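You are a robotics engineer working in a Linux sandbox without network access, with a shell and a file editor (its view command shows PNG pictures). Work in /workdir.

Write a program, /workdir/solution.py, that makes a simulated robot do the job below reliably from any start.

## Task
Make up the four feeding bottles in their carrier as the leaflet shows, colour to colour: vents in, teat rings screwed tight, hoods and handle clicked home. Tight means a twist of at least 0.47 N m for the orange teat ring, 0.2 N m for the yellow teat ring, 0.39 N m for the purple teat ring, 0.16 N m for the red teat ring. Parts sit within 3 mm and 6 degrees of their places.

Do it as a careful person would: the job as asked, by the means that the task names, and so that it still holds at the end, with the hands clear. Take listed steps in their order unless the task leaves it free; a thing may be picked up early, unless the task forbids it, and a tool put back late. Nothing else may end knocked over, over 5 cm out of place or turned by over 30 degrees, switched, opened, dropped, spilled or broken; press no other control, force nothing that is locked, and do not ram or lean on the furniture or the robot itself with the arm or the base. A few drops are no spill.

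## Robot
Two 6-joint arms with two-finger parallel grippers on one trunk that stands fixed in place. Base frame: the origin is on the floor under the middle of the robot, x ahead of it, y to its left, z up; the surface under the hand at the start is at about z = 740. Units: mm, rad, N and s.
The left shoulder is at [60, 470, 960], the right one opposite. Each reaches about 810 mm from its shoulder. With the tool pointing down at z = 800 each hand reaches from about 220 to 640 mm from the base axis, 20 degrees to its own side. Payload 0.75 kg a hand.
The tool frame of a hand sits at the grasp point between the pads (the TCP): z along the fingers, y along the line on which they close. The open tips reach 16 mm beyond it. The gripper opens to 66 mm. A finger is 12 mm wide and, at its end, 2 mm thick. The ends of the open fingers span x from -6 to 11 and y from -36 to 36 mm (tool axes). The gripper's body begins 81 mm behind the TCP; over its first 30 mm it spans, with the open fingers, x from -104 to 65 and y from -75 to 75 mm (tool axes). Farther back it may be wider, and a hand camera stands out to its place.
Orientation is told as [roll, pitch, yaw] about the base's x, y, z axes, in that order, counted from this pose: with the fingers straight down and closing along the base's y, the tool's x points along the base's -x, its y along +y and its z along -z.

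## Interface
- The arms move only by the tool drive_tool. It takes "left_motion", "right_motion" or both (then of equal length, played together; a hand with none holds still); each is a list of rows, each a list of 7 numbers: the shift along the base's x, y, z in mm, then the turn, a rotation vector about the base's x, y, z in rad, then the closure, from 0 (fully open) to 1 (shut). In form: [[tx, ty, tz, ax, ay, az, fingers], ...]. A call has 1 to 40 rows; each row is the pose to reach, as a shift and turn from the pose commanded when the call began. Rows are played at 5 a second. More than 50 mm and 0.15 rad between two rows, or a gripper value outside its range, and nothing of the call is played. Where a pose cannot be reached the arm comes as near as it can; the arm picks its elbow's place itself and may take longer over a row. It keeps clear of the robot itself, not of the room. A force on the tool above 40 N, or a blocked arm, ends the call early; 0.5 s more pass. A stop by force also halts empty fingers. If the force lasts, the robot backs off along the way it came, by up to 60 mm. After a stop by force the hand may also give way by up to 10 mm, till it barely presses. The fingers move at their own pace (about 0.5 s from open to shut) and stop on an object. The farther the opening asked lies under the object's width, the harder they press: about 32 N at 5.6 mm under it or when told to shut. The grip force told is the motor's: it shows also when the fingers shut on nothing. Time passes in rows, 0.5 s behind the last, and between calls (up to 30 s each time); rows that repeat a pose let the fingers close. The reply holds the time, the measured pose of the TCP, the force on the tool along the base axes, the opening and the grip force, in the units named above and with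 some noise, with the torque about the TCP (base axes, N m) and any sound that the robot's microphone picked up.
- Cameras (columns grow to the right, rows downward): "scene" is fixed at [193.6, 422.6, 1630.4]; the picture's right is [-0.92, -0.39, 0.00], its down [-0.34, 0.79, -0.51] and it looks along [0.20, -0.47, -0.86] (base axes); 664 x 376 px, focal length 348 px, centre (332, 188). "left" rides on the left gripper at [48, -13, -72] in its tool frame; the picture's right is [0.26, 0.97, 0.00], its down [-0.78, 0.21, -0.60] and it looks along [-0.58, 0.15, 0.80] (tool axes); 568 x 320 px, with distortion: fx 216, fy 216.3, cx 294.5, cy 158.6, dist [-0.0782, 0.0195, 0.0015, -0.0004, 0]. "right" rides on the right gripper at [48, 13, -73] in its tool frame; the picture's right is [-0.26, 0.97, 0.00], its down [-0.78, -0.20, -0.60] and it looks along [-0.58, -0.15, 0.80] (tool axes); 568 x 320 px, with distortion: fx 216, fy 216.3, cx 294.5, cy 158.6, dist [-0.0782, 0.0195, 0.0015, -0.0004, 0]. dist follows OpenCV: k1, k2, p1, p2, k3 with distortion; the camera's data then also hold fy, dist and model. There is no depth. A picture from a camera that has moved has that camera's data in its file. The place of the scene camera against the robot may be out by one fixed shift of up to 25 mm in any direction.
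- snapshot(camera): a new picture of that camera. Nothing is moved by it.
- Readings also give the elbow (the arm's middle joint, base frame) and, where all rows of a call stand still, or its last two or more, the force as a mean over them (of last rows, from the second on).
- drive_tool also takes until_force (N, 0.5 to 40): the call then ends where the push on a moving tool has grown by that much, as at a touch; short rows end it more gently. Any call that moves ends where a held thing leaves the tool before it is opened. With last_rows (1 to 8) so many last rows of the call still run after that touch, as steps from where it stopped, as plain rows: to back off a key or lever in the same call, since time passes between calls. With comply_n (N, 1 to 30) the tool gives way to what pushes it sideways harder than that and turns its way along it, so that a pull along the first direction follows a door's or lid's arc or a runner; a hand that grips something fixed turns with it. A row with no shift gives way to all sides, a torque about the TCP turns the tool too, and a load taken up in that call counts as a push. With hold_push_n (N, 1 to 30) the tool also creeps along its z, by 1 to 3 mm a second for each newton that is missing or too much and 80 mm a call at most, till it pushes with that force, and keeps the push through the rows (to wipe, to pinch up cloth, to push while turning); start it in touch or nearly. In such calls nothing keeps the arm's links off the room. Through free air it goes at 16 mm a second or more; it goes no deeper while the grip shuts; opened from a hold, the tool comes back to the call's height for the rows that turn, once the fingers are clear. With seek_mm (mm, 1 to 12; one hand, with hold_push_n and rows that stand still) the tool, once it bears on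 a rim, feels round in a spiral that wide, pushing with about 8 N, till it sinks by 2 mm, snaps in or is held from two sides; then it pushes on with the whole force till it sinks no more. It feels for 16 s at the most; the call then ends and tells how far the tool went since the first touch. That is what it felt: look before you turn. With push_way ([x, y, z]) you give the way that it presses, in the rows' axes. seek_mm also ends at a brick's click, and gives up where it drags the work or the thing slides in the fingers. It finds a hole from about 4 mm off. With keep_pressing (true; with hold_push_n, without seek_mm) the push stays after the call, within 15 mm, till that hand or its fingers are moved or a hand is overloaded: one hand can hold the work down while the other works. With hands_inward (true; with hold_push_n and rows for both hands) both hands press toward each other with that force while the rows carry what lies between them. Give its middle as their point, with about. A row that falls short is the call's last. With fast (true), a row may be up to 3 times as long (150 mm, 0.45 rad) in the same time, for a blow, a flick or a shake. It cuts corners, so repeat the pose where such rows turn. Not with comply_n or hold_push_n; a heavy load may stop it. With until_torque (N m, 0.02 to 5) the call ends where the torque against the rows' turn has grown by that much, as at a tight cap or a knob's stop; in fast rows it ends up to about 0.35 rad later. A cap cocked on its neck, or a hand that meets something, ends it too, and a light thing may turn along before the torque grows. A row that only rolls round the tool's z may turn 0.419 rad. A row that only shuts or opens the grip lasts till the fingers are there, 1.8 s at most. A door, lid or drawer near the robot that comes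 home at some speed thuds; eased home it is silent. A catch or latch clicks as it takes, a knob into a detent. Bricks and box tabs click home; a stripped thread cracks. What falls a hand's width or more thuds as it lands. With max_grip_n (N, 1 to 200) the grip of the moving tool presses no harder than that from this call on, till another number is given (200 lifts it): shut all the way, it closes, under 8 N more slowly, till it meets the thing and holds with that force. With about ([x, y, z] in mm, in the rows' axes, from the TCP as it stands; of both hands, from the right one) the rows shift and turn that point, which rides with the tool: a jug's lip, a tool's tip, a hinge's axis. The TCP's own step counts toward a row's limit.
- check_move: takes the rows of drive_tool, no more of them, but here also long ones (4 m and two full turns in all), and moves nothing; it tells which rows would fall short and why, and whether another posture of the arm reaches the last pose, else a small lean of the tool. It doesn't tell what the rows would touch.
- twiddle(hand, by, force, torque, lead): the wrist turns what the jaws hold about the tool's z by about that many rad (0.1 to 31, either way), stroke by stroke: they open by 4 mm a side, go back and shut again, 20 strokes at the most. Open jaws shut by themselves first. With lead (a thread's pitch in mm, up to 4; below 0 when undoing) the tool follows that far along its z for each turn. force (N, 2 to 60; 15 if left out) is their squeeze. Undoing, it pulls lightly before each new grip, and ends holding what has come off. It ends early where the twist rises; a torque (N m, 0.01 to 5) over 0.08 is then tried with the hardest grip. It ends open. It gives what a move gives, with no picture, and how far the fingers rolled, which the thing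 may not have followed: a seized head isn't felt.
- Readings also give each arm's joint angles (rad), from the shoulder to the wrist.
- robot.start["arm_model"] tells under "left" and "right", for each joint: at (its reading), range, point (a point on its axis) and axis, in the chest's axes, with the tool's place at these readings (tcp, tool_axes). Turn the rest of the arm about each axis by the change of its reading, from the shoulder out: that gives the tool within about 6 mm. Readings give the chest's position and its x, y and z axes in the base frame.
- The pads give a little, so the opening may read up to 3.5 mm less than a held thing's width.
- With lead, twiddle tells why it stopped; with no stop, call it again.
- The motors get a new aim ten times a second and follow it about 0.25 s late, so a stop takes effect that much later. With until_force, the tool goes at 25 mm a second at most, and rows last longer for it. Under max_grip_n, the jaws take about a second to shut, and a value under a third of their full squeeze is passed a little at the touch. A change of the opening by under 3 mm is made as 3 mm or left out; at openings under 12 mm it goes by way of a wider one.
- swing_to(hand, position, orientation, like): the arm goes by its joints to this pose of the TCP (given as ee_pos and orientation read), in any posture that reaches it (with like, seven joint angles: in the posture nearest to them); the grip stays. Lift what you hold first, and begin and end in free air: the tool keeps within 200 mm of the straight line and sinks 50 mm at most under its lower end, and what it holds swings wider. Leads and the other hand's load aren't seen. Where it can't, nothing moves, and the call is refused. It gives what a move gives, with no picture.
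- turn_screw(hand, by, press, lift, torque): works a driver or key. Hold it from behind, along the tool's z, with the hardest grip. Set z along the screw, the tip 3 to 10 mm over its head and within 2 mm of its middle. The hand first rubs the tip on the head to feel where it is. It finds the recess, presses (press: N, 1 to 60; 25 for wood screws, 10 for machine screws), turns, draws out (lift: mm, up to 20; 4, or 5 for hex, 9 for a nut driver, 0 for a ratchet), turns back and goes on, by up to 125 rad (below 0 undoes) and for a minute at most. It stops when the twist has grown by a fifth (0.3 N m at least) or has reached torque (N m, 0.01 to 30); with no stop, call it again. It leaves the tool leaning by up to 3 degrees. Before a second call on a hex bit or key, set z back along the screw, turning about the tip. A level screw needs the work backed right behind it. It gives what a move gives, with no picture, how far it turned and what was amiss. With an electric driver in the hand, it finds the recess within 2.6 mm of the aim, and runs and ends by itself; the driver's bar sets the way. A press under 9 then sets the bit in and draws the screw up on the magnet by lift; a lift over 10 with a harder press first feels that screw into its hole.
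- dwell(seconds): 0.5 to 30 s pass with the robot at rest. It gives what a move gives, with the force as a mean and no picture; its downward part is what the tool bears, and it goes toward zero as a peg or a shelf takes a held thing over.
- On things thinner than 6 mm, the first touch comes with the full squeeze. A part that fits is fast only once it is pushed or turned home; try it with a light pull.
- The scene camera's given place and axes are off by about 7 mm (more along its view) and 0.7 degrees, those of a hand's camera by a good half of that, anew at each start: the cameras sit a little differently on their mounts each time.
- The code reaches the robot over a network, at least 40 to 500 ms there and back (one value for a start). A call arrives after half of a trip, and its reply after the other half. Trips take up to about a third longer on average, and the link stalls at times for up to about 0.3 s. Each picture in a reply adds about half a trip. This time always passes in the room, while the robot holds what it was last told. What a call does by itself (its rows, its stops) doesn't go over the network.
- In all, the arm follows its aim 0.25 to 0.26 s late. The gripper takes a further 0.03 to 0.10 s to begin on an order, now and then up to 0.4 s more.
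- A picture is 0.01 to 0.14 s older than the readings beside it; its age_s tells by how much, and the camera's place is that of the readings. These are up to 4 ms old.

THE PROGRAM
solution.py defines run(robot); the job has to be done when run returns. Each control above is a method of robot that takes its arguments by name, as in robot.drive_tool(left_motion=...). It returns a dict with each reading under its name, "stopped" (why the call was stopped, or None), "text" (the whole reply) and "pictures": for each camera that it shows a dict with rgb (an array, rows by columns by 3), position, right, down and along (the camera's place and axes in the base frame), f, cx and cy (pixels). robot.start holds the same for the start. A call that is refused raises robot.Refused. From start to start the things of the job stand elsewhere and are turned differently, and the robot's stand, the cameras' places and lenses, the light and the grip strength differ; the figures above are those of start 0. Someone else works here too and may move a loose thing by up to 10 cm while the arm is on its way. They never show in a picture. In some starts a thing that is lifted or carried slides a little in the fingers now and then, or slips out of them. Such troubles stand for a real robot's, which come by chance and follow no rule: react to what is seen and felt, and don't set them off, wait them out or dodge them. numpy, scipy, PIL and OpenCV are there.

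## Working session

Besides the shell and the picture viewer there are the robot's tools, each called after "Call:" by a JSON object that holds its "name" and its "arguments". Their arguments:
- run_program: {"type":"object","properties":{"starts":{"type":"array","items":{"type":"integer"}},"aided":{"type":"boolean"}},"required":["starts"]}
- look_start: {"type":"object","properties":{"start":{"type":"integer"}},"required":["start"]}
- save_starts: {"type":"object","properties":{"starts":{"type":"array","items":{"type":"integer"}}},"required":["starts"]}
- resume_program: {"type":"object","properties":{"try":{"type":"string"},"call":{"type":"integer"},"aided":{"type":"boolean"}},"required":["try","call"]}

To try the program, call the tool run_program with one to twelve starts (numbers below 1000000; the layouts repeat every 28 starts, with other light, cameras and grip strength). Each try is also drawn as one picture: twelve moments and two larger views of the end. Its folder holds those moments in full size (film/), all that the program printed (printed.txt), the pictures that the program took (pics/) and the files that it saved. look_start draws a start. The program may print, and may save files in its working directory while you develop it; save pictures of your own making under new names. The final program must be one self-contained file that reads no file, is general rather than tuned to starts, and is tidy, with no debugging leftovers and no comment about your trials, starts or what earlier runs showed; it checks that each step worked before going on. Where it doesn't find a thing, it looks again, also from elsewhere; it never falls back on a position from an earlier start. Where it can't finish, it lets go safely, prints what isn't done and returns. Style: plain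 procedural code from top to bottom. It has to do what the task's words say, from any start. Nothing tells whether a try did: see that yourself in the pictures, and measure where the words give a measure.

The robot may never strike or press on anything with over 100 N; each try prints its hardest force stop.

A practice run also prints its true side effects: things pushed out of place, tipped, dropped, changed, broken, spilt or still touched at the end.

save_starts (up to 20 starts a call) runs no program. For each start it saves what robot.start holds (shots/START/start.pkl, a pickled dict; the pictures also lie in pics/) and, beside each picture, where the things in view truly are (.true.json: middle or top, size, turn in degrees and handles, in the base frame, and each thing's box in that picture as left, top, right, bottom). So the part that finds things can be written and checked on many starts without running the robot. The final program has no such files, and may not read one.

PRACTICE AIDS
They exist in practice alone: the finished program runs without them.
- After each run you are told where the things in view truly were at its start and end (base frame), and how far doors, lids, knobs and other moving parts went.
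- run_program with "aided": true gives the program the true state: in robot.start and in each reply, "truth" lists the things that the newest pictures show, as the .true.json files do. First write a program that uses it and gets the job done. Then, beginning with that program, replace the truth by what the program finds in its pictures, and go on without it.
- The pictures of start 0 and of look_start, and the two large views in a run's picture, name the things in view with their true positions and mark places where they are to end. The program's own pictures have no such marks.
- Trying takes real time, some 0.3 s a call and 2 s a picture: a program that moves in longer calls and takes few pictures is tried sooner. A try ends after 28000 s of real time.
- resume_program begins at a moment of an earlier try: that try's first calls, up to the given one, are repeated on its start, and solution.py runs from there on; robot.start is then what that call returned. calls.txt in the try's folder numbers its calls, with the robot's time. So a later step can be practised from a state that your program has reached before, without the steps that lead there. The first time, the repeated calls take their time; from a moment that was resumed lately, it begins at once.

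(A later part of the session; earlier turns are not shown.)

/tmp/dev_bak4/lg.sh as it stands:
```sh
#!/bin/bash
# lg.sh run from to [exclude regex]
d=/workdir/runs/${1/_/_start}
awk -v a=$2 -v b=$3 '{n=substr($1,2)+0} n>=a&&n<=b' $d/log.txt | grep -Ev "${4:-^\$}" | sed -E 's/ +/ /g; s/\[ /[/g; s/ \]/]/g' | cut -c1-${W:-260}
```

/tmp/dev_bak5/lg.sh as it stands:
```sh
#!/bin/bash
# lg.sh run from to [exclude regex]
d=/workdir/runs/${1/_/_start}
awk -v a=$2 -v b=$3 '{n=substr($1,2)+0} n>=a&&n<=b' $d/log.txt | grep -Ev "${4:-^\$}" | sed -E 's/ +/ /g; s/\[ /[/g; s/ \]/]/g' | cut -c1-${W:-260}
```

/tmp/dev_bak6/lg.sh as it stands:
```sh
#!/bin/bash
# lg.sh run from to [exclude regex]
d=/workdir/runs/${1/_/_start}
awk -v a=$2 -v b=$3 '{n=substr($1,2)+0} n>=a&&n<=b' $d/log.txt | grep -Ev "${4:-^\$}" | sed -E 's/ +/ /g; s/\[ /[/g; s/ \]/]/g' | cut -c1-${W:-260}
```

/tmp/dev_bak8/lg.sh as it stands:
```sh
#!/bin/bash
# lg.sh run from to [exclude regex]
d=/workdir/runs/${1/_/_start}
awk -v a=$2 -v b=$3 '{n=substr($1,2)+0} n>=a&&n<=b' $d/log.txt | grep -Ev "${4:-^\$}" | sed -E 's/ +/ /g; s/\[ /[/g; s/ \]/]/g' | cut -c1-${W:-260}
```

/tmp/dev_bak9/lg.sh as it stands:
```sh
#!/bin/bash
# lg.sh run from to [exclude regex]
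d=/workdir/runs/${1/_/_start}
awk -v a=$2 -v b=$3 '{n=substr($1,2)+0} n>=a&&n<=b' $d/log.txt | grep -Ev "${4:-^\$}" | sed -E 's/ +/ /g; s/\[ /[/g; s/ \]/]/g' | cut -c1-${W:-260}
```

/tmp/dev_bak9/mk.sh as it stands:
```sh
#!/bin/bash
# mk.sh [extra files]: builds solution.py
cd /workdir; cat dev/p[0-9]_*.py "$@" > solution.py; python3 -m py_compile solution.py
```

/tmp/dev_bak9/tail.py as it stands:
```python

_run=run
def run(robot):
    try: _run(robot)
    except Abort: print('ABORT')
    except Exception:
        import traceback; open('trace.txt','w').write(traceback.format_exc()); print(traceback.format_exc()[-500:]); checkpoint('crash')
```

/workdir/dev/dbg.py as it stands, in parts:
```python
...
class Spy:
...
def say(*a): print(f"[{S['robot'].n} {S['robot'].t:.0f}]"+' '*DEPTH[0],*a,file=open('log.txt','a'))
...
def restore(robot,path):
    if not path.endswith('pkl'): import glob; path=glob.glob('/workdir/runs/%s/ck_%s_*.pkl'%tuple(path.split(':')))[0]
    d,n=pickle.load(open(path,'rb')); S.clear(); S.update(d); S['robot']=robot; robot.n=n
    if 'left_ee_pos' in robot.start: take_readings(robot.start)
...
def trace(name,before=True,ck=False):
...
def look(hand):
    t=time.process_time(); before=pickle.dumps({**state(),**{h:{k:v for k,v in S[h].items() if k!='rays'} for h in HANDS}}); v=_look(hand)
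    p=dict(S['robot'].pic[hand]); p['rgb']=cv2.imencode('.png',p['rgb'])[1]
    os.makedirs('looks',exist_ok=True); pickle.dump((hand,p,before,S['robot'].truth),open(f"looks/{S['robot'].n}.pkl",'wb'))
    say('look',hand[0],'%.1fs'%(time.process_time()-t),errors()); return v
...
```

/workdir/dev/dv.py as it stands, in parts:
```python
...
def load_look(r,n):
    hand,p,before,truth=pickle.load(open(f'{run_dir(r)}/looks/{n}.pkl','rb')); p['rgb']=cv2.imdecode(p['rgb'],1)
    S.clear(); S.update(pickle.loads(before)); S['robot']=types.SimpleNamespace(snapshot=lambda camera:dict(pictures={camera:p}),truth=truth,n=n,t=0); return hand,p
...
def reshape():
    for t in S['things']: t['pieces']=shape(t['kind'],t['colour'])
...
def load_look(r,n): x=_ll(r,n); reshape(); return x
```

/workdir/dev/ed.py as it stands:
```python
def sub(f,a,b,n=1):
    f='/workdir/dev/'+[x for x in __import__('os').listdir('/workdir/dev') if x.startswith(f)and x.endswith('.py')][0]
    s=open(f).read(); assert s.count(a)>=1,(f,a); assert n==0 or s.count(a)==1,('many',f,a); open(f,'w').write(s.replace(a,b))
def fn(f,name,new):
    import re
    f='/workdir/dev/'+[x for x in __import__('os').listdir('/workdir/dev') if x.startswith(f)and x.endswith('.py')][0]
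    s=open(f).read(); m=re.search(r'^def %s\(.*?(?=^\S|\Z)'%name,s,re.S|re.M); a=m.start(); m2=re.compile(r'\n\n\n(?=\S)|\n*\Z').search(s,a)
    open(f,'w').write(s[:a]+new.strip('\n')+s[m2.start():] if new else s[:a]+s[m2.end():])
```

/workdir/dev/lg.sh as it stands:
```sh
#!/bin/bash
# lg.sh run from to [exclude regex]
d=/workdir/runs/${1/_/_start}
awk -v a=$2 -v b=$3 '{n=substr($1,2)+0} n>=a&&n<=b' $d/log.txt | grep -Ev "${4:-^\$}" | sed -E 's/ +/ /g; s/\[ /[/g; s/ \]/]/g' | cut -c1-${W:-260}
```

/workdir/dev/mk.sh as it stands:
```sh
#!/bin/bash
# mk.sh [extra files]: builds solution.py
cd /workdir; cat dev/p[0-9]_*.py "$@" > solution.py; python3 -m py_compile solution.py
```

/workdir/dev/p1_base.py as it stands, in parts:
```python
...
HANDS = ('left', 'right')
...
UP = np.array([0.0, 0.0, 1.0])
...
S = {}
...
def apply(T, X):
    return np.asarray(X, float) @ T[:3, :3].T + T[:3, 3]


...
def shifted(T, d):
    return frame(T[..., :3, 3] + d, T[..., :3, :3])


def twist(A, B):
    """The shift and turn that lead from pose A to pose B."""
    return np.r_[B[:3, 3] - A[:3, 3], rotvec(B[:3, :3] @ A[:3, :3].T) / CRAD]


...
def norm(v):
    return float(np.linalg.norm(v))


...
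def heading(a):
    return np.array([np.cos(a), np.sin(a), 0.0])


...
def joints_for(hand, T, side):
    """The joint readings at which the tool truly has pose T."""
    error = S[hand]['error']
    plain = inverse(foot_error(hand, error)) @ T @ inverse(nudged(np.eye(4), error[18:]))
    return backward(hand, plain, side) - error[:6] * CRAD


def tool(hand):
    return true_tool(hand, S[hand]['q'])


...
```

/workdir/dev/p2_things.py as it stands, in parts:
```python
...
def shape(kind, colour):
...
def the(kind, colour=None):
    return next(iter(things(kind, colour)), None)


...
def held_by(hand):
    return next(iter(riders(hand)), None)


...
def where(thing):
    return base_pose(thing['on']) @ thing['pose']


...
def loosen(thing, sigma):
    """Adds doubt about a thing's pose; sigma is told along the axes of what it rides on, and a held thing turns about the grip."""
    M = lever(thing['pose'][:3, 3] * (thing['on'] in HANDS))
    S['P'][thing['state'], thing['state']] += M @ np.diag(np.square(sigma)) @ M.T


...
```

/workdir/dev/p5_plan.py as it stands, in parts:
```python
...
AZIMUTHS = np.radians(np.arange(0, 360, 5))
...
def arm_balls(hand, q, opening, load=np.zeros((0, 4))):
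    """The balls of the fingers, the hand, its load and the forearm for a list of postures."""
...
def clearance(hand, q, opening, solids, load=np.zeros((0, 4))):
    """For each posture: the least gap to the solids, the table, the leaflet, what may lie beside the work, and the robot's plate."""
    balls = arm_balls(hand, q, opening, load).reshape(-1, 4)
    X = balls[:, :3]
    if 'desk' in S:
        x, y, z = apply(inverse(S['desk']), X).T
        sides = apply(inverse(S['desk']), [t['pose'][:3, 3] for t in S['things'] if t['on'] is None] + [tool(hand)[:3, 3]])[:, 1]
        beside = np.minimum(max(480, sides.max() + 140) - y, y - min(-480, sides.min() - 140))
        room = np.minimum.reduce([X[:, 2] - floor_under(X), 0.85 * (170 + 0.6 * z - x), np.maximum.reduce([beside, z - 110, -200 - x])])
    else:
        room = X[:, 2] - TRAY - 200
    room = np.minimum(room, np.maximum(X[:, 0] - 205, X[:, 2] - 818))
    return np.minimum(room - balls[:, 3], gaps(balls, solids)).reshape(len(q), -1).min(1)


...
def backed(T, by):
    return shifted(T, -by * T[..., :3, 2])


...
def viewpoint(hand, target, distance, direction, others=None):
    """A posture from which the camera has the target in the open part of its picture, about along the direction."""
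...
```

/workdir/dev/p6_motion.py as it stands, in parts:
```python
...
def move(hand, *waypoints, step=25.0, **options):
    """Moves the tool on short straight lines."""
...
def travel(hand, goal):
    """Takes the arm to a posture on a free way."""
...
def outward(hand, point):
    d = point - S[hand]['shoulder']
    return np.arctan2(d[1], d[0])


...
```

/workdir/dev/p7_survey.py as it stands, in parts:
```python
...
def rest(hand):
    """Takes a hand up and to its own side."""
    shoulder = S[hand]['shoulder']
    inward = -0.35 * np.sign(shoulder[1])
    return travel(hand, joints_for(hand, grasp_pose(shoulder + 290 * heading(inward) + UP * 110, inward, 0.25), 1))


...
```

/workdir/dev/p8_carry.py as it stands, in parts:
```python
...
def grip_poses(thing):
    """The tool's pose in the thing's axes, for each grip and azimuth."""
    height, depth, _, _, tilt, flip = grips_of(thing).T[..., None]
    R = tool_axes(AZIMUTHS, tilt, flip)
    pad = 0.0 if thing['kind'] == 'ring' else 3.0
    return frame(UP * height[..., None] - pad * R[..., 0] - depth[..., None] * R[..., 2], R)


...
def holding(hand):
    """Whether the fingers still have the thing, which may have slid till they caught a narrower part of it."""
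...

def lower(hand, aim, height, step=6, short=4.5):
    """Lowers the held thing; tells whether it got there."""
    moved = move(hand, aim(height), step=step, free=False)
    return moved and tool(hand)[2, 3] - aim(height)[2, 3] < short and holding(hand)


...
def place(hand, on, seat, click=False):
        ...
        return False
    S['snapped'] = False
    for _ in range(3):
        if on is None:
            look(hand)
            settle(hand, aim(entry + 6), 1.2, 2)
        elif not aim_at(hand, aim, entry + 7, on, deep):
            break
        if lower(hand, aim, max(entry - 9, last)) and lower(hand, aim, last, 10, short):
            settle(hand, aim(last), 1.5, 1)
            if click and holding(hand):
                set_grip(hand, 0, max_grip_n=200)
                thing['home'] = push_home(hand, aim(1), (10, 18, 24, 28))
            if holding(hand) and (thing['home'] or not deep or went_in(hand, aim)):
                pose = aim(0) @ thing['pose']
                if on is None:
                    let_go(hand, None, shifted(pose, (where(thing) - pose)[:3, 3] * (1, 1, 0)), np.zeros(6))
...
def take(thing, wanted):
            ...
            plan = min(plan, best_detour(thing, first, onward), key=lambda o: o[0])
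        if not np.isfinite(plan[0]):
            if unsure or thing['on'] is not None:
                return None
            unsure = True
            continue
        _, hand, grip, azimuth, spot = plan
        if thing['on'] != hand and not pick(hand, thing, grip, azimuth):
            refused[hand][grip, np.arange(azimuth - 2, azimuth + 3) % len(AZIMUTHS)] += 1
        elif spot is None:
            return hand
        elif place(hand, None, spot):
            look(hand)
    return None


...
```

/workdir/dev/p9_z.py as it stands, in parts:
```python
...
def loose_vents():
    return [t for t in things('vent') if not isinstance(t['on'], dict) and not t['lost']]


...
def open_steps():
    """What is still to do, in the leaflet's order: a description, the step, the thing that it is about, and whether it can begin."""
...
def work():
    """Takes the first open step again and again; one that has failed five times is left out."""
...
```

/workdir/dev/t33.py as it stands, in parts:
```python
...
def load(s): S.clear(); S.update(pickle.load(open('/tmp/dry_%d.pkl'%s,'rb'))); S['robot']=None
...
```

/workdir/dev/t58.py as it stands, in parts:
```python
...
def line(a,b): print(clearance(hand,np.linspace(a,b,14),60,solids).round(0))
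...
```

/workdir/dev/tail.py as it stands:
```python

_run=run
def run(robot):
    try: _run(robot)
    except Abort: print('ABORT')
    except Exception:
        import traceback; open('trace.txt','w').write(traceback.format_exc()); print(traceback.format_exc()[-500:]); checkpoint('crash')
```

Call:
{"name": "resume_program", "arguments": {"try": "032_start54", "call": 977}}

```text
start 54: the program ran to its end; ended at 1312 s after 15 calls; force stops 0; side effects: feed handle is still touched; feed handle does not stay where it was left; picture: runs/034_start54/film.png
truly, at the start (base frame, mm): bottle carrier middle [417.0, 9.0, 758.0], turned -89.0 degrees; orange banded bottle middle [486.0, 242.0, 800.0], turned -87.0 degrees; vent tube middle [424.0, 248.0, 755.0], turned -8.0 degrees; yellow banded bottle middle [479.0, 374.0, 800.0], turned -87.0 degrees; vent tube middle [362.0, 240.0, 755.0], turned 33.0 degrees; purple banded bottle middle [490.0, 176.0, 800.0], turned -87.0 degrees; vent tube middle [328.0, 331.0, 757.0], turned -46.0 degrees; red banded bottle middle [482.0, 308.0, 800.0], turned -87.0 degrees; vent tube middle [385.0, 170.0, 781.0], turned 93.0 degrees; orange teat ring middle [341.0, -217.0, 772.0], turned 76.0 degrees; orange hood middle [392.0, -365.0, 768.0], turned 76.0 degrees; yellow teat ring middle [310.0, -345.0, 772.0], turned 76.0 degrees; yellow hood middle [407.0, -301.0, 768.0], turned 76.0 degrees; purple teat ring middle [356.0, -153.0, 772.0], turned 76.0 degrees; purple hood middle [422.0, -236.0, 768.0], turned 76.0 degrees; red teat ring middle [325.0, -281.0, 772.0], turned 76.0 degrees
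truly, at the end (base frame, mm): bottle carrier middle [418.0, 7.0, 758.0], turned -89.0 degrees; orange banded bottle middle [464.0, 52.0, 802.0], turned -113.0 degrees; vent tube middle [373.0, 53.0, 825.0], turned -39.0 degrees; yellow banded bottle middle [462.0, -37.0, 802.0], turned -123.0 degrees; vent tube middle [464.0, 52.0, 825.0], turned 12.0 degrees; purple banded bottle middle [373.0, 53.0, 802.0], turned -114.0 degrees; vent tube middle [375.0, -39.0, 825.0], turned 34.0 degrees; red banded bottle middle [375.0, -40.0, 802.0], turned -85.0 degrees; vent tube middle [462.0, -36.0, 825.0], turned 107.0 degrees; orange teat ring middle [464.0, 52.0, 874.0], turned 34.0 degrees; orange hood middle [464.0, 52.0, 884.0], turned 114.0 degrees; yellow teat ring middle [462.0, -37.0, 874.0], turned 40.0 degrees; yellow hood middle [462.0, -37.0, 883.0], turned 141.0 degrees; purple teat ring middle [373.0, 53.0, 874.0], turned 63.0 degrees; purple hood middle [373.0, 53.0, 883.0], turned -142.0 degrees; red teat ring middle [375.0, -40.0, 874.0], turned 75.0 degrees
[0.8 0.5 1.4 0.8 0.8 1.9] [ 6.2 14.   9.2  3.3  3.   4.8]
up foot [-1.3  1.6 58.2] want [-0.  -1.4 -1.2 -3.3  1.6  2.9] err [ 0.1 -0.3  1.2  4.6 -1.6 -4. ] lag [ 0.3 -0.8 -1.7 -3.7  2.5  3.4] [ 0.6  0.2 -3.5]
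set foot [ 2.6  3.4 60.6] want [-0.1  0.3 -1.2 -4.6  1.6  4. ] err [ 0.   0.1 -0.7  1.8 -1.3 -0.9] lag [ 0.3  0.8 -0.9 -2.   2.9  1.5] [-4.6 -5.4 -0.8]
set foot [ 1.   0.3 57. ] want [-0.  -0.1  0.7 -1.8  1.3  0.9] err [ 0.1  0.   0.3  0.7 -1.7 -1.4] lag [ 0.3 -0.9  0.7 -2.3  3.3  2.9] [ 5.9  4.5 -1.9]
down foot [ 2.2  2.2 52.3] want [-0.1  0.5  1.3  3.9 -3.2 -3.3] err [ 0.   0.  -0.7  0.6 -0.6 -0.5] lag [ 0.4  0.9  1.6  0.3 -0.3 -0.4] [0.6 0.6 0.9]
down foot [ 2.1  2.3 45.4] want [-0.   0.4  1.8  2.9 -3.  -3.1] err [ 0.   0.2 -0.7  0.7 -1.2  0.1] lag [ 0.4  0.7  1.6  0.2  0.3 -1. ] [-0.6 -0.2  0.5]
 up foot [ 1.8  2.3 53.3] want [-0.  -0.8 -1.  -6.   6.6  5.2] err [ 0.2  0.5 -1.3 -0.7  0.2  0.5] lag [ 0.2 -1.2 -0.2 -0.5  0.8  0.6] [ 0.2  0.4 -3.4]
dn foot [ 2.6  1.1 43.1] want [-0.2  0.4  3.5  7.7 -7.3 -7.7] err [-0.6  0.1 -0.7  1.5  0.6 -0.7] lag [-0.3  0.8  1.3  0.1 -1.3 -0.5] [0.3 0.5 1.8]
 up foot [-3.2 -3.5 51. ] want [ 0.9 -1.7  0.1 -7.4  4.7  6.9] err [-0.1 -0.   0.5 -1.4  0.   0.5] lag [ 1.  -0.9  0.8 -0.1  0.9  0.6] [ 4.9  3.5 -1.8]
dn foot [-2.1 -0.4 41.8] want [ 0.1  0.9  1.8  8.5 -7.1 -7.7] err [-0.2  0.1 -0.4  1.   1.  -0.7] lag [ 1.1  0.9  1.2  0.4 -1.6 -0.5] [0.1 0.4 2. ]
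 up foot [-2.  -1.3 51.4] want [-0.1 -0.6 -3.  -8.8  7.6  8.4] err [ 0.2  0.1  0.1 -0.3  1.  -1. ] lag [ 1.  -1.  -1.  -0.8  0.3  1.5] [ 1.6  1.9 -3.2]
dn foot [ 2.  -0.3 42.2] want [-0.3  0.8  2.1  7.3 -8.1 -6.2] err [-0.2  0.2 -0.8 -0.9  0.3  0.4] lag [-0.7  0.7  1.4  1.5 -1.1 -1.2] [ 0.3 -0.5  0.9]
 up foot [-2.8  1.5 51.1] want [ 0.8 -1.4 -0.7 -5.8  5.4  6.7] err [ 0.4  0.6 -0.8  0.1 -0.5  1.1] lag [ 0.5 -1.3 -0.5 -1.   1.3  0.3] [-0.5 -1.2 -3.4]
dn foot [-2.1 -0.8 40.8] want [-0.4  0.3  3.   7.  -6.6 -8.3] err [ 0.3 -0.2  0.6 -0.5 -3.   0.9] lag [-1.2  1.1  0.6  1.2  0.9 -1.5] [0.2 0.6 1.7]
in foot [-1.6  0.8 31.7] want [-0.3  1.4  1.8  9.2 -4.9 -9.5] err [-0.5 -0.5  0.   2.5  1.1 -1. ] lag [-0.6  1.4  0.9 -1.6 -2.   0.1] [0.1 0.6 2.9]
```

```bash
cd /workdir/runs; for d in 030_start* 032_start*; do awk '/ pick [lr]/{k=($5=="vent"||$5=="handle")?$5:$6} / place [lr]/{p=$5} / lower /{n[k" "$4]++; if($NF=="False") f[k" "$4]++} END{for(x in n) print x,n[x],f[x]+0}' $d/log.txt; done | awk '{n[$1" "$2]+=$3; f[$1" "$2]+=$4} END{for(x in n) print x,n[x],f[x]}' | sort; cd ../dev; W=140 ./lg.sh 032_54 725 845 'viewpoint|route' | grep -v 'look' | head -70
```

```text
bottle -0 147 1
bottle 21 111 6
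bottle 24 1 0
bottle 4 41 0
handle -0 1 0
handle 16 2 0
handle 19 23 7
handle 3 18 0
handle 4 1 0
hood -0 6 0
hood 34 77 0
hood 4 83 0
ring -0 75 2
ring 21 53 2
ring 4 24 0
vent -0 8 0
vent 24 8 0
vent 61 83 1
vent 9 82 1
[727 981] settle [0.6 -6.5 -8.3] -> [0.4 2.1 1.6 0.1 -0.1 -0.] 3
[733 987] lower 34 [-1.3 -3.3 -3.7] [-1.8 -3.1 0.7] True
[734 988] lower 4 [-1.1 -1.9 2.3] [0. -1.6 3.4] True
[735 989] settle [1.1 1.9 -2.3] -> [2.1 0.5 -2.6 -0.3 0.1 -0.4] 1
[736 990] shut r 46.5 30.5
[737 991] lean -10 [-2.9 -3.4 0.9] [2.2 2.8 9.8] True
[738 993] lean -18 [-3.1 -5.1 -0.7] [1.5 2.4 19.5] True
[739 994] lean -24 [-3.7 -5.5 -1.] [1.6 2.2 24.6] True
[740 996] lean -28 [-4.4 -7. -1.4] [-1.9 -3.8 27.7] True
[743 1000] confirm orange hood [0. 0. 14.] right
[745 1000] seen at [-1.6 -2.9 -0.] [-1.3 -1.5]
[745 1000] confirm FAILED
[745 1000] grip h14 tilt 20 flip 0
[745 1000] pick left orange hood 3 47
[745 1000] rest right
[751 1010] settle [1.4 2.3 2.3] -> [0.4 0.5 -1.4 0.4 0.7 0.5] 2
[755 1014] settle [2.2 -1.4 1.] -> [-1.6 0.4 0.1 0.5 0.3 -0.4] 2
[756 1016] shut l 47.6 10.0
[758 1017] place left orange ring [0. 0. 14.] True
[765 1027] settle [-1.9 -2.2 -1.1] -> [-0.2 -0.9 2.3 -1. 0.4 -0.2] 3
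[775 1034] settle [0. 0.1 0.4] -> [1.7 -1.1 4. -0.3 -0.5 0.3] 3
[776 1036] lower 34 [0. 1.4 -1.] [2.2 -1.3 2.1] True
[777 1038] lower 4 [-0.3 0.9 1.1] [-0.9 0.4 0.2] True
[777 1038] settle [0.3 -0.9 -1.1] -> [0.3 -0.9 -1.1 0.7 0.5 -0.1] 0
[778 1038] shut l 46.9 30.1
[779 1040] lean -10 [-1.6 3.2 -0.5] [-3.1 2.4 6.2] True
[780 1042] lean -18 [-1.8 3.8 -2.3] [-2.1 1. 13.9] True
[781 1043] !! drive heard: snap
[781 1043] lean -24 [-3.1 4.5 -3.5] [-1.3 0.7 18.1] True
[784 1047] confirm orange hood [0. 0. 14.] left
[786 1047] seen at [0.4 0.5 -0.6] [-1. -0.4]
[786 1047] put_down left
[786 1047] put_down right
[786 1047] click_hood purple hood
[786 1047] grip h14 tilt 20 flip 1
[786 1047] pick right purple hood 4 49
[796 1063] shut r 44.9 9.5
[798 1064] place right purple ring [0. 0. 14.] True
[798 1064] rest left
[806 1079] settle [-1.6 2.6 -5.4] -> [-1.3 -0.5 1.4 -0.2 0.2 -0.1] 3
[811 1082] settle [-0.4 -0.1 1.2] -> [-0.2 0.3 2.9 0.4 0.3 -0.4] 3
[812 1084] lower 34 [-3. -2.3 -7.4] [-2.5 -5.2 -0.6] True
[813 1086] lower 4 [2.3 0.3 2.4] [-0.4 1.9 4.3] True
[814 1087] settle [-2.3 -0.3 -2.4] -> [-1.2 -0.9 -1.9 -0.7 0. 0.2] 1
[815 1088] shut r 47.1 30.9
[816 1089] lean -10 [-0.6 -0.3 3.6] [-0.5 0.2 10.1] True
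[817 1091] lean -18 [-2.4 -1.3 0.1] [-0.6 -1.8 16.3] True
[818 1092] lean -24 [-3.1 -2.1 -0.6] [0.6 1.3 23.] True
[819 1094] lean -28 [-4.8 -3.7 -2.8] [1.6 0.2 23.1] True
[822 1098] confirm purple hood [0. 0. 14.] right
[826 1104] seen at [-1.3 -2.1 -4.7] [-2. -1.3]
[826 1104] press purple hood 48
[826 1104] rest right
[832 1113] lean -10 [0.4 0.1 4.2] [0.5 -1.3 10.7] True
[833 1115] lean -18 [1. 0.3 3.6] [3.3 -2.8 19.8] True
[834 1116] lean -24 [0. 1.3 3.5] [-1.1 1. 23.1] True
[835 1118] lean -29 [-0.1 1.6 3.4] [0.6 -0.6 28.7] True
[836 1120] lean -33 [-0.1 1.6 3.3] [1.7 -2.2 33.2] True
[837 1121] lean -36 [-0.5 2.3 2.9] [-0.1 0. 35.4] True
[840 1125] confirm purple hood [0. 0. 14.] left
[842 1125] seen at [0.2 1.1 1.2] [0.1 0.6]
[842 1125] click_hood FAILED
[842 1125] put_down left
[842 1125] put_down right
[842 1125] click_hood purple hood
[842 1125] grip h14 tilt 0 flip 0
[842 1125] pick left purple hood 0 31
```

```bash
cd /workdir/dev; W=140 ./lg.sh 032_47 670 735 'viewpoint|route' | grep -v 'look r' | head -60; cat x21.py
```

```text
[677 1006] settle [0.9 2.5 -0.7] -> [-0.7 1.4 -0.2 0.2 0.8 -0.5] 2
[679 1009] shut r 45.3 8.5
[681 1011] place right orange ring [0. 0. 14.] True
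[684 1022] !! swing
[687 1024] look l 0.2s ok11 oH*5(0,0,0|0)
[690 1029] settle [1.8 -0. -6.8] -> [0.4 -1.5 -0.9 -0.3 -0.1 -0.3] 3
[691 1031] lower 34 [0.7 -1.3 -2.4] [-4.3 -5.1 -0.5] True
[692 1032] lower 4 [0.8 -0.4 3.1] [0.8 0.8 1.9] True
[693 1033] settle [-0.8 0.4 -3.1] -> [-0.7 0.4 -2.7 0.5 -0.2 0.7] 1
[694 1034] shut r 47.1 30.3
[695 1036] lean -10 [-2.2 -2. -1.2] [-1.1 -0.6 7.5] True
[696 1037] lean -18 [-3. -3. -2.] [2.4 3.1 15.7] True
[697 1039] !! drive heard: snap
[697 1039] lean -24 [-3.5 -4.1 -2.9] [0.6 1.5 22.2] True
[700 1043] confirm orange hood [0. 0. 14.] right
[702 1043] look l 0.2s ok11 
[702 1043] seen at [-0.6 -0.4 -1.4] [-0. 0.]
[702 1043] put_down left
[702 1043] put_down right
[702 1043] click_hood purple hood
[702 1043] grip h14 tilt 30 flip 0
[702 1043] pick right purple hood 5 57
[707 1055] settle [0.8 -2.5 -0.5] -> [-0.6 -0.2 -1.2 -0.2 0.1 0.3] 2
[712 1061] shut r 44.6 8.7
[714 1062] place right purple ring [0. 0. 14.] True
[714 1062] place FAILED
[714 1062] place right purple ring [0. 0. 14.] True
[714 1062] place FAILED
[714 1062] put_down right
[715 1062] place right None [415.6 -165.3 744.]
[719 1071] settle [1.3 3.1 -4.1] -> [-1.1 -1.5 0.5 -0.1 0.1 -0.2] 2
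[720 1072] lower 4 [-0.2 1.3 0.8] [-0.2 -0.1 1.6] True
[721 1073] lower -0 [0.9 1.7 1.9] [-2.5 -3.5 2.9] True
[725 1077] grip h14 tilt 40 flip 1
[725 1077] pick right purple hood 8 58
[733 1091] settle [0.8 0. -1.7] -> [0.5 1.1 1.1 0.2 -0.3 -0.1] 2
[734 1093] shut r 44.2 9.1
def yaws():
    r=S['robot'].r.snapshot(camera='scene'); t={u['name']:u for u in r['truth']}
    b,g=t.get('orange banded bottle'),t.get('orange teat ring')
    return (b['yaw'],g['yaw'],(b['yaw']-g['yaw'])%360,b['centre'],b['tilt']) if b and g else list(t)
def tighten(needed):
    print('before',yaws(),S['reply']['right_grip_force'])
    drive('right', [command('right')] * 3, max_grip_n=200)
    for k in range(22):
        drive('right', [command('right') + (0, 0, 0, 0, 0, 0.1 if k<2 else 0.04)] * 3)
        r=S['reply']; print('%.2f %.2f q5 %.3f gf %.0f %.0f op %.1f %.1f'%(_felt(),r['left_torque'][2],S['right']['q'][5],r['right_grip_force'],r['left_grip_force'],r['right_opening'],r['left_opening']),*yaws())
    raise Abort()
def run(robot):
    robot=Spy(robot); restore(robot,'027_start25:567'); LIMIT[:]=[2600,5]
    screw_ring(the('ring','orange'))
```

```bash
cd /workdir/dev; grep -h -o "out of reach.*" ../runs/03[02]_start*/log.txt | cut -c45-150; cat > t3.py <<'EOF'
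exec(open('/workdir/dev/dv.py').read())
import re
def part(k): return 'finger' if k<28 else 'palm%d'%(k-28) if k<49 else 'lens' if k<51 else 'fore%d'%(k-51)
for d in sorted(glob.glob('/workdir/runs/03[02]_start*')):
    for l in open(d+'/log.txt'):
        if 'out of reach' in l:
            n=int(l[1:].split()[0]); r=d.split('/')[-1]
            rec=[x for x in open(d+'/calls.txt') if x.split()[0].rstrip(':.')==str(n)]
            k=max(int(os.path.basename(f)[:-4]) for f in glob.glob(d+'/looks/*.pkl') if int(os.path.basename(f)[:-4])<n)
            hand,p=load_look(r,k); v=min(loose_vents(),key=lambda t:norm(where(t)[:3,3]-tool('left')[:3,3]))
            G=grip_poses(v).reshape(-1,4,4); Ts=where(v)@G; here=tool('left')
            j=np.argmin([norm(twist(backed(T,40),here)*(1,1,1,5,5,5)) if abs(T[:3,2]@here[:3,2])>.99 else 1e9 for T in Ts])
            for tag,q in (('look',S['left']['q']),('goal',joints_for('left',Ts[j],S['left']['q'][4]))):
                e=S['left']['error'].copy(); S['left']['error'][:]=0
                b=arm_balls('left',q[None],40)[0]; S['left']['error'][:]=e
                g=np.maximum(b[:,0]-205,b[:,2]-818)-b[:,3]; sh=np.hypot(*(b[:,:2]-(60,470)).T)-b[:,3]
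                print(r,n,tag,q,'plate %.0f'%g.min(),part(g.argmin()),b[g.argmin(),:3].round(),'column %.0f'%sh.min(),part(sh.argmin()),b[sh.argmin(),:3].round())
EOF
python3 t3.py
```

```text
an: row 4 (row 4: the arm would meet the robot's body; short by 18.0 mm and 0.0 rad)
an: row 3 (row 3: the arm would meet the robot's body; short by 3.0 mm and 0.017 rad)
an: row 2 (row 2: the arm would meet the robot's body; short by 3.0 mm and 0.052 rad)
an: row 1 (row 1: the arm would meet the robot's body; short by 13.0 mm and 0.035 rad)
an: row 2 (row 2: the arm would meet the robot's body; short by 5.0 mm and 0.0 rad)
an: row 2 (row 2: the arm would meet the robot's body; short by 16.0 mm and 0.035 rad)
an: row 3 (row 3: the arm would meet the robot's body; short by 7.0 mm and 0.017 rad)Traceback (most recent call last):
  File "/workdir/dev/t3.py", line 10, in <module>
    hand,p=load_look(r,k); v=min(loose_vents(),key=lambda t:norm(where(t)[:3,3]-tool('left')[:3,3]))
                             ~~~^^^^^^^^^^^^^^^^^^^^^^^^^^^^^^^^^^^^^^^^^^^^^^^^^^^^^^^^^^^^^^^^^^^^
ValueError: min() iterable argument is empty
```

```bash
cd /workdir/dev; sed -i "s/v=min(loose_vents(),/v=min([t for t in S['things'] if t['kind'] not in ('tray','carrier')],/; s/hand,p=load_look(r,k);/hand,p=load_look(r,k); print(r,l[:60]);/" t3.py; python3 t3.py 2>&1 | cut -c1-220; grep -h -m3 "left_motion" ../runs/032_start52/calls.txt | cut -c1-200; sed -n '232p' ../runs/032_start52/calls.txt | cut -c1-300
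```

```text
030_start43 [339 497]   !! drive left hand out of reach, approached as f
030_start43 339 look [ 1.34  1.01  1.27  0.53 -0.74 -0.43] plate 8 fore0 [176. -30. 876.] column 250 fore7 [ 124.  192. 1070.]
030_start43 339 goal [ 1.34  0.93  1.36  0.43 -0.78 -0.36] plate 9 lens [ 226. -127.  842.] column 241 fore7 [ 124.  202. 1092.]
032_start46 [237 314]    !! drive left hand out of reach, approached as 
032_start46 237 look [ 0.97  0.33  2.19 -0.46  0.7  -1.48] plate 34 palm13 [179. 178. 869.] column 117 fore7 [ 146.  344. 1225.]
032_start46 237 goal [ 0.95  0.39  2.19 -0.5   0.63 -1.46] plate 13 palm13 [186. 182. 848.] column 135 fore7 [ 159.  332. 1215.]
032_start49 [270 334]    !! drive left hand out of reach, approached as 
032_start49 270 look [ 0.61 -0.13  2.72 -0.65  0.47 -1.5 ] plate 21 finger [227. 417. 850.] column -16 fore7 [  76.  459. 1265.]
032_start49 270 goal [ 0.53  0.18  2.71 -1.37  0.27 -0.83] plate 3 palm12 [162. 357. 838.] column 78 fore7 [ 158.  413. 1244.]
032_start49 [288 367]    !! drive left hand out of reach, approached as 
032_start49 288 look [ 0.68  0.14  2.61 -0.83  0.54 -1.24] plate 16 finger [234. 405. 835.] column 67 fore7 [ 139.  406. 1249.]
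032_start49 288 goal [ 0.64  0.26  2.6  -1.    0.47 -1.08] plate -5 palm13 [179. 319. 830.] column 99 fore7 [ 167.  390. 1235.]
032_start52 [232 272]    !! drive left hand out of reach, approached as 
032_start52 232 look [-0.26 -0.11  2.6   0.23  0.57  2.54] plate 48 finger [264. 475. 865.] column -8 fore7 [  86.  477. 1265.]
032_start52 232 goal [ 0.22  0.17  2.65 -0.05  0.14  1.79] plate 1 palm5 [220. 432. 839.] column 75 fore7 [ 167.  446. 1245.]
032_start52 [240 286]    !! drive left hand out of reach, approached as 
032_start52 240 look [-0.23 -0.12  2.62  0.16  0.53  2.61] plate 47 finger [263. 474. 862.] column -12 fore7 [  82.  475. 1265.]
032_start52 240 goal [ 0.26  0.16  2.71 -1.5   0.04 -2.99] plate -6 palm5 [211. 429. 832.] column 73 fore7 [ 164.  443. 1246.]
032_start54 [171 198]    !! drive left hand out of reach, approached as 
032_start54 171 look [ 0.86  0.22  2.48 -0.9   0.47 -0.66] plate 15 palm0 [219. 331. 853.] column 87 fore7 [ 140.  377. 1240.]
032_start54 171 goal [ 0.82  0.48  2.05 -0.57  0.66  0.38] plate 62 palm6 [287. 199. 827.] column 156 fore7 [ 190.  330. 1199.]
232 271.5 s drive_tool
```

```bash
cd /workdir/dev; cat > e1.py <<'EOF'
from ed import *
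sub('p5',"np.maximum(X[:, 0] - 205, X[:, 2] - 818)","np.maximum(X[:, 0] - 212, X[:, 2] - 828)")
sub('p8',"% len(AZIMUTHS)] += 1","% len(AZIMUTHS)] += 2")
sub('p8','''def lower(hand, aim,''','''def line_up(hand, aim, height):
    """Friction makes a hand stray as it starts down, so it comes down to a height again and again till the held thing's foot arrives in line.

    Gives the aim that did so."""
    thing, shift = held_by(hand), np.zeros(3)
    for k in range(8):
        move(hand, shifted(aim(height + 10), shift))
        move(hand, shifted(aim(height), shift), step=6, free=False)
        off = (where(thing) - aim(0) @ thing['pose'])[:3, 3] * (1, 1, 0)
        if not holding(hand) or norm(off) < 1.3 + 0.15 * k:
            break
        shift -= 0.6 * off
    return lambda height: shifted(aim(height), shift)


def lower(hand, aim,''')
sub('p8',"""        if lower(hand, aim, max(entry - 9, last)) and lower""","""        if lower(hand, line_up(hand, aim, entry + 4) if deep else aim, max(entry - 9, last)) and lower""")
EOF
python3 e1.py; cat >> dbg.py <<'EOF'
_lower2=lower
def lower(hand,aim,height,*a):
    t=held_by(hand)
    if t is not None and t['kind']=='handle': say('foot',(where(t)-where(the('carrier')))[:3,3])
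    return _lower2(hand,aim,height,*a)
trace('line_up')
EOF
cat > x24.py <<'EOF'
def run(robot):
    robot=Spy(robot); restore(robot,CK); LIMIT[:]=[2600,8]
    for t in S['things']: t['pieces']=shape(t['kind'],t['colour'])
    work(); [rest(h) for h in HANDS]; print([s[0] for s in open_steps()])
EOF
echo "CK='032_start54:947'" > ck.py; ./mk.sh dev/dbg.py dev/ck.py dev/x24.py dev/tail.py
```

```text
(no output)
```

Call:
{"name": "resume_program", "arguments": {"try": "032_start54", "call": 947}}

```text
start 54: the program ran to its end; ended at 1323 s after 52 calls; force stops 0; side effects: none; picture: runs/035_start54/film.png
truly, at the start (base frame, mm): bottle carrier middle [417.0, 9.0, 758.0], turned -89.0 degrees; orange banded bottle middle [486.0, 242.0, 800.0], turned -87.0 degrees; vent tube middle [424.0, 248.0, 755.0], turned -8.0 degrees; yellow banded bottle middle [479.0, 374.0, 800.0], turned -87.0 degrees; vent tube middle [362.0, 240.0, 755.0], turned 33.0 degrees; purple banded bottle middle [490.0, 176.0, 800.0], turned -87.0 degrees; vent tube middle [328.0, 331.0, 757.0], turned -46.0 degrees; red banded bottle middle [482.0, 308.0, 800.0], turned -87.0 degrees; vent tube middle [385.0, 170.0, 781.0], turned 93.0 degrees; orange teat ring middle [341.0, -217.0, 772.0], turned 76.0 degrees; orange hood middle [392.0, -365.0, 768.0], turned 76.0 degrees; yellow teat ring middle [310.0, -345.0, 772.0], turned 76.0 degrees; yellow hood middle [407.0, -301.0, 768.0], turned 76.0 degrees; purple teat ring middle [356.0, -153.0, 772.0], turned 76.0 degrees; purple hood middle [422.0, -236.0, 768.0], turned 76.0 degrees; red teat ring middle [325.0, -281.0, 772.0], turned 76.0 degrees
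truly, at the end (base frame, mm): bottle carrier middle [418.0, 7.0, 758.0], turned -90.0 degrees; orange banded bottle middle [464.0, 51.0, 802.0], turned -113.0 degrees; vent tube middle [373.0, 53.0, 825.0], turned -39.0 degrees; yellow banded bottle middle [462.0, -37.0, 802.0], turned -123.0 degrees; vent tube middle [464.0, 51.0, 825.0], turned 12.0 degrees; purple banded bottle middle [373.0, 53.0, 802.0], turned -114.0 degrees; vent tube middle [375.0, -38.0, 825.0], turned 34.0 degrees; red banded bottle middle [375.0, -39.0, 802.0], turned -86.0 degrees; vent tube middle [462.0, -36.0, 825.0], turned 107.0 degrees; orange teat ring middle [464.0, 51.0, 874.0], turned 33.0 degrees; orange hood middle [464.0, 51.0, 884.0], turned 114.0 degrees; yellow teat ring middle [462.0, -37.0, 874.0], turned 39.0 degrees; yellow hood middle [462.0, -37.0, 883.0], turned 140.0 degrees; purple teat ring middle [373.0, 53.0, 874.0], turned 63.0 degrees; purple hood middle [373.0, 53.0, 883.0], turned -142.0 degrees; red teat ring middle [375.0, -39.0, 874.0], turned 74.0 degrees
[]
```

```bash
cd /workdir/dev; W=140 ./lg.sh 035_54 947 1100 'viewpoint|route' | head -60
```

```text
[947 0] put_down left
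[947 0] put_down right
[947 0] click_handle handle
[947 0] grip h187 tilt 50 flip 1
[947 0] pick right handle 10 54
[949 1260] look r 0.2s ok6 
[953 1263] look r 0.2s ok6 
[956 1267] settle [-3.9 -0.8 -0.6] -> [-2.2 0. -2.4 0.4 1.4 -0.2] 2
[957 1268] shut r 15.0 32.0
[959 1269] look r 0.2s ok10 pH0
[959 1269] place right carrier [0. 0. 8.] True
[961 1273] look r 0.2s ok3 
[962 1273] look l 0.2s ok13 
[965 1276] settle [0. 1.5 -5.1] -> [-1.2 -1. -2.6 -0.3 0.1 0.6] 3
[966 1276] look r 0.2s ok3 
[967 1276] look l 0.3s ok13 
[970 1280] settle [-1.2 -0.2 -2.7] -> [-0.2 -1. 1.8 -0. -0.1 -0.1] 3
[973 1287] look l 0.2s ok12 
[975 1293] look r 0.2s ok5 
[976 1293] look l 0.2s ok12 
[979 1296] settle [-0.5 0.1 -2.5] -> [1.9 -0.6 1.1 -0.2 -0.4 -1.] 3
[979 1296] line_up right fn 32.00
[985 1303] foot [0.8 -1.4 40.1]
[986 1304] lower 19 [-0. 1.6 -0.5] [1.1 1.4 2.3] True
[986 1304] foot [-0.4 0.1 26.5]
[987 1305] lower 3 [1.4 2. 1.5] [0.2 0.2 4.6] True
[988 1306] settle [-1.4 -2. -1.5] -> [-1.7 -2.2 -1.4 -0.9 -0.2 0.7] 1
[989 1307] shut r 15.0 31.7
[990 1308] lean -10 [-0.1 1.4 3.4] [3.5 3.8 9.8] True
[991 1310] lean -18 [-1.3 0.8 3.2] [2.3 3.1 18.7] True
[992 1312] !! drive heard: snap
[992 1312] lean -24 [-1.5 1. 2.3] [0.9 2.1 22.4] True
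[995 1316] confirm handle [0. 0. 8.] right
[996 1316] look r 0.2s ok10 
[997 1316] look l 0.2s ok12 
[997 1316] seen at [0.8 0.1 2.] [-0.8 0.2]
[997 1316] rest left
[998 1319] rest right
```

```bash
cd /workdir/dev; cat > t3.py <<'EOF'
exec(open('/workdir/dev/dv.py').read())
for f in sorted(glob.glob('/workdir/runs/03[02]_start*/ck_*_end.pkl')):
    d,n=pickle.load(open(f,'rb')); S.clear(); S.update(d); h=the('handle')
    if h['home']:
        P=h['pose']; print(f.split('/')[3][-2:],'yaw %.1f'%(np.degrees(np.arctan2(P[1,0],P[0,0]))%180-90),'z %.1f'%P[2,3],end=' | ')
EOF
python3 t3.py; echo; grep -h -A3 "confirm handle" ../runs/03[02]_start*/log.txt | grep "seen at" | sed 's/.*seen at//' | tr '\n' ' '; grep -n " press \| lean -28" ../runs/032_start{44,49,52}/log.txt | cut -c1-140; ls ../runs/032_start{44,49,52}/ck_*hood*
```

```text
32 yaw 0.0 z 10.4 | 33 yaw -0.0 z 11.1 | 34 yaw -0.0 z 11.6 | 35 yaw 0.0 z 11.4 | 36 yaw 0.0 z 11.5 | 42 yaw -0.0 z 11.2 | 43 yaw -0.0 z 11.4 | 44 yaw -0.0 z 11.1 | 46 yaw 0.0 z 10.9 | 47 yaw 0.0 z 11.1 | 48 yaw 0.0 z 11.1 | 49 yaw -0.0 z 10.4 | 50 yaw 0.0 z 11.6 | 51 yaw 0.0 z 11.1 | 52 yaw 0.0 z 12.2 | 53 yaw 0.0 z 9.1 | 
 [ 0.1 -0.1  2.4] [ 0.6 -0.5]  [ 0.4 -0.   1.8] [-0.3  0.2]  [ 0.1 -0.4  3.1] [0.1 0.4]  [-0.  -0.2  3.6] [ 0.3 -0. ]  [ 0.7 -0.6  3.4] [-0.3  0.5]  [ 0.6 -0.1  3.5] [0.  0.1]  [-0.1 -0.1  3.2] [ 0.  -0.3]  [ 0.5 -0.2  3.4] [ 0.1 -0.4]  [-0.  -0.1  3.1] [0.3 0.4]  [-0.2 -0.3  2.9] [ 0.2 -0.2]  [-0.4 -0.7  3.1] [0.2 0.5]  [-0.1 -0.3  3.1] [0.  0.3]  [-0.5  0.1  2.4] [0.1 0.2]  [ 0.4 -1.1  2.4] [0.4 0.3]  [-0.1 -0.   3.6] [ 0.3 -0.3]  [ 0.2 -0.3  3.1] [ 0.2 -0.4]  [-0.4  0.8  4.2] [ 0.3 -0.3]  [ 0.5 -0.1  1.1] [0.  0.1] ../runs/032_start44/log.txt:647:[843 1214]   lean -28 [ 0.8 -2.  -8.5] [ 2.5  2.1 19.7] True
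../runs/032_start44/log.txt:652:[848 1218]  press yellow hood 48
../runs/032_start49/log.txt:667:[884 1253]   lean -28 [-1.  -1.3 -4.8] [-1.  -3.4 21.5] True
../runs/032_start49/log.txt:672:[889 1257]  press orange hood 48
../runs/032_start52/log.txt:679:[891 1245]   lean -28 [-3.1 -1.5  3.5] [ 0.8  1.9 27.4] True
../runs/032_start52/log.txt:684:[896 1249]  press yellow hood 48
../runs/032_start44/ck_742_click_hood.pkl
../runs/032_start44/ck_779_click_hood.pkl
../runs/032_start44/ck_812_click_hood.pkl
../runs/032_start44/ck_862_click_hood.pkl
../runs/032_start49/ck_743_click_hood.pkl
../runs/032_start49/ck_782_click_hood.pkl
../runs/032_start49/ck_818_click_hood.pkl
../runs/032_start49/ck_848_click_hood.pkl
../runs/032_start52/ck_750_click_hood.pkl
../runs/032_start52/ck_792_click_hood.pkl
../runs/032_start52/ck_828_click_hood.pkl
../runs/032_start52/ck_864_click_hood.pkl
```

```bash
cd /workdir/dev; cat > x23.py <<'EOF'
def run(robot):
    robot=Spy(robot); restore(robot,'032_start52:962'); LIMIT[:]=[2600,5]
    h=the('handle'); c=the('carrier')
    point=apply(where(c),(0,0,70))
    loosen(h,np.array([1,1,2,1,1,6.]))
    for hand in HANDS:
      lane=(np.arctan2(*where(c)[1::-1,0])-outward(hand,point))%(np.pi/2)
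      for t in (lane,lane-np.pi/2):
        if travel(hand,viewpoint(hand,point,230,heading(outward(hand,point)+t)*.81-UP*.58)):
            look(hand); P=h['pose']; print(robot.n,P[:3,3],'yaw %.1f'%(np.degrees(np.arctan2(P[1,0],P[0,0]))%180-90),h['support'])
      rest(hand)
EOF
./mk.sh dev/dbg.py dev/x23.py dev/tail.py
```

```text
(no output)
```

Call:
{"name": "resume_program", "arguments": {"try": "032_start52", "call": 962}}

```text
start 52: the program ran to its end; ended at 1368 s after 10 calls; force stops 0; side effects: none; picture: runs/036_start52/film.png
truly, at the start (base frame, mm): bottle carrier middle [357.0, 116.0, 758.0], turned 170.0 degrees; orange banded bottle middle [430.0, 355.0, 800.0], turned -85.0 degrees; vent tube middle [331.0, 494.0, 755.0], turned -99.0 degrees; yellow banded bottle middle [418.0, 486.0, 800.0], turned -85.0 degrees; vent tube middle [296.0, 408.0, 755.0], turned 1.0 degrees; purple banded bottle middle [436.0, 289.0, 800.0], turned -85.0 degrees; vent tube middle [357.0, 347.0, 755.0], turned 10.0 degrees; red banded bottle middle [424.0, 420.0, 800.0], turned -85.0 degrees; vent tube middle [331.0, 279.0, 781.0], turned 95.0 degrees; orange teat ring middle [315.0, -134.0, 772.0], turned 90.0 degrees; orange hood middle [400.0, -265.0, 768.0], turned 90.0 degrees; yellow teat ring middle [317.0, -266.0, 772.0], turned 90.0 degrees; yellow hood middle [400.0, -199.0, 768.0], turned 90.0 degrees; purple teat ring middle [315.0, -68.0, 772.0], turned 90.0 degrees; purple hood middle [399.0, -133.0, 768.0], turned 90.0 degrees; red teat ring middle [316.0, -200.0, 772.0], turned 90.0 degrees
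truly, at the end (base frame, mm): bottle carrier middle [358.0, 115.0, 758.0], turned 170.0 degrees; orange banded bottle middle [396.0, 64.0, 802.0], turned -105.0 degrees; vent tube middle [307.0, 79.0, 825.0], turned 31.0 degrees; yellow banded bottle middle [307.0, 78.0, 802.0], turned -98.0 degrees; vent tube middle [323.0, 166.0, 825.0], turned -27.0 degrees; purple banded bottle middle [409.0, 151.0, 802.0], turned -107.0 degrees; vent tube middle [409.0, 152.0, 825.0], turned -86.0 degrees; red banded bottle middle [323.0, 167.0, 802.0], turned -126.0 degrees; vent tube middle [395.0, 64.0, 825.0], turned 92.0 degrees; orange teat ring middle [396.0, 64.0, 874.0], turned 65.0 degrees; orange hood middle [396.0, 64.0, 884.0], turned 52.0 degrees; yellow teat ring middle [307.0, 78.0, 874.0], turned 94.0 degrees; yellow hood middle [307.0, 78.0, 883.0], turned 65.0 degrees; purple teat ring middle [409.0, 151.0, 874.0], turned 76.0 degrees; purple hood middle [409.0, 151.0, 883.0], turned 23.0 degrees; red teat ring middle [323.0, 167.0, 874.0], turned 85.0 degrees
964 [-0.7 -0.6 11.5] yaw -0.7 0.7796610169491526
966 [-0.7 -0.6 11.5] yaw -0.7 0.0
969 [-0.3 -0.6 11.9] yaw -0.3 0.8484848484848485
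971 [-0.4 -0.4 12. ] yaw -0.2 0.7368421052631579
```

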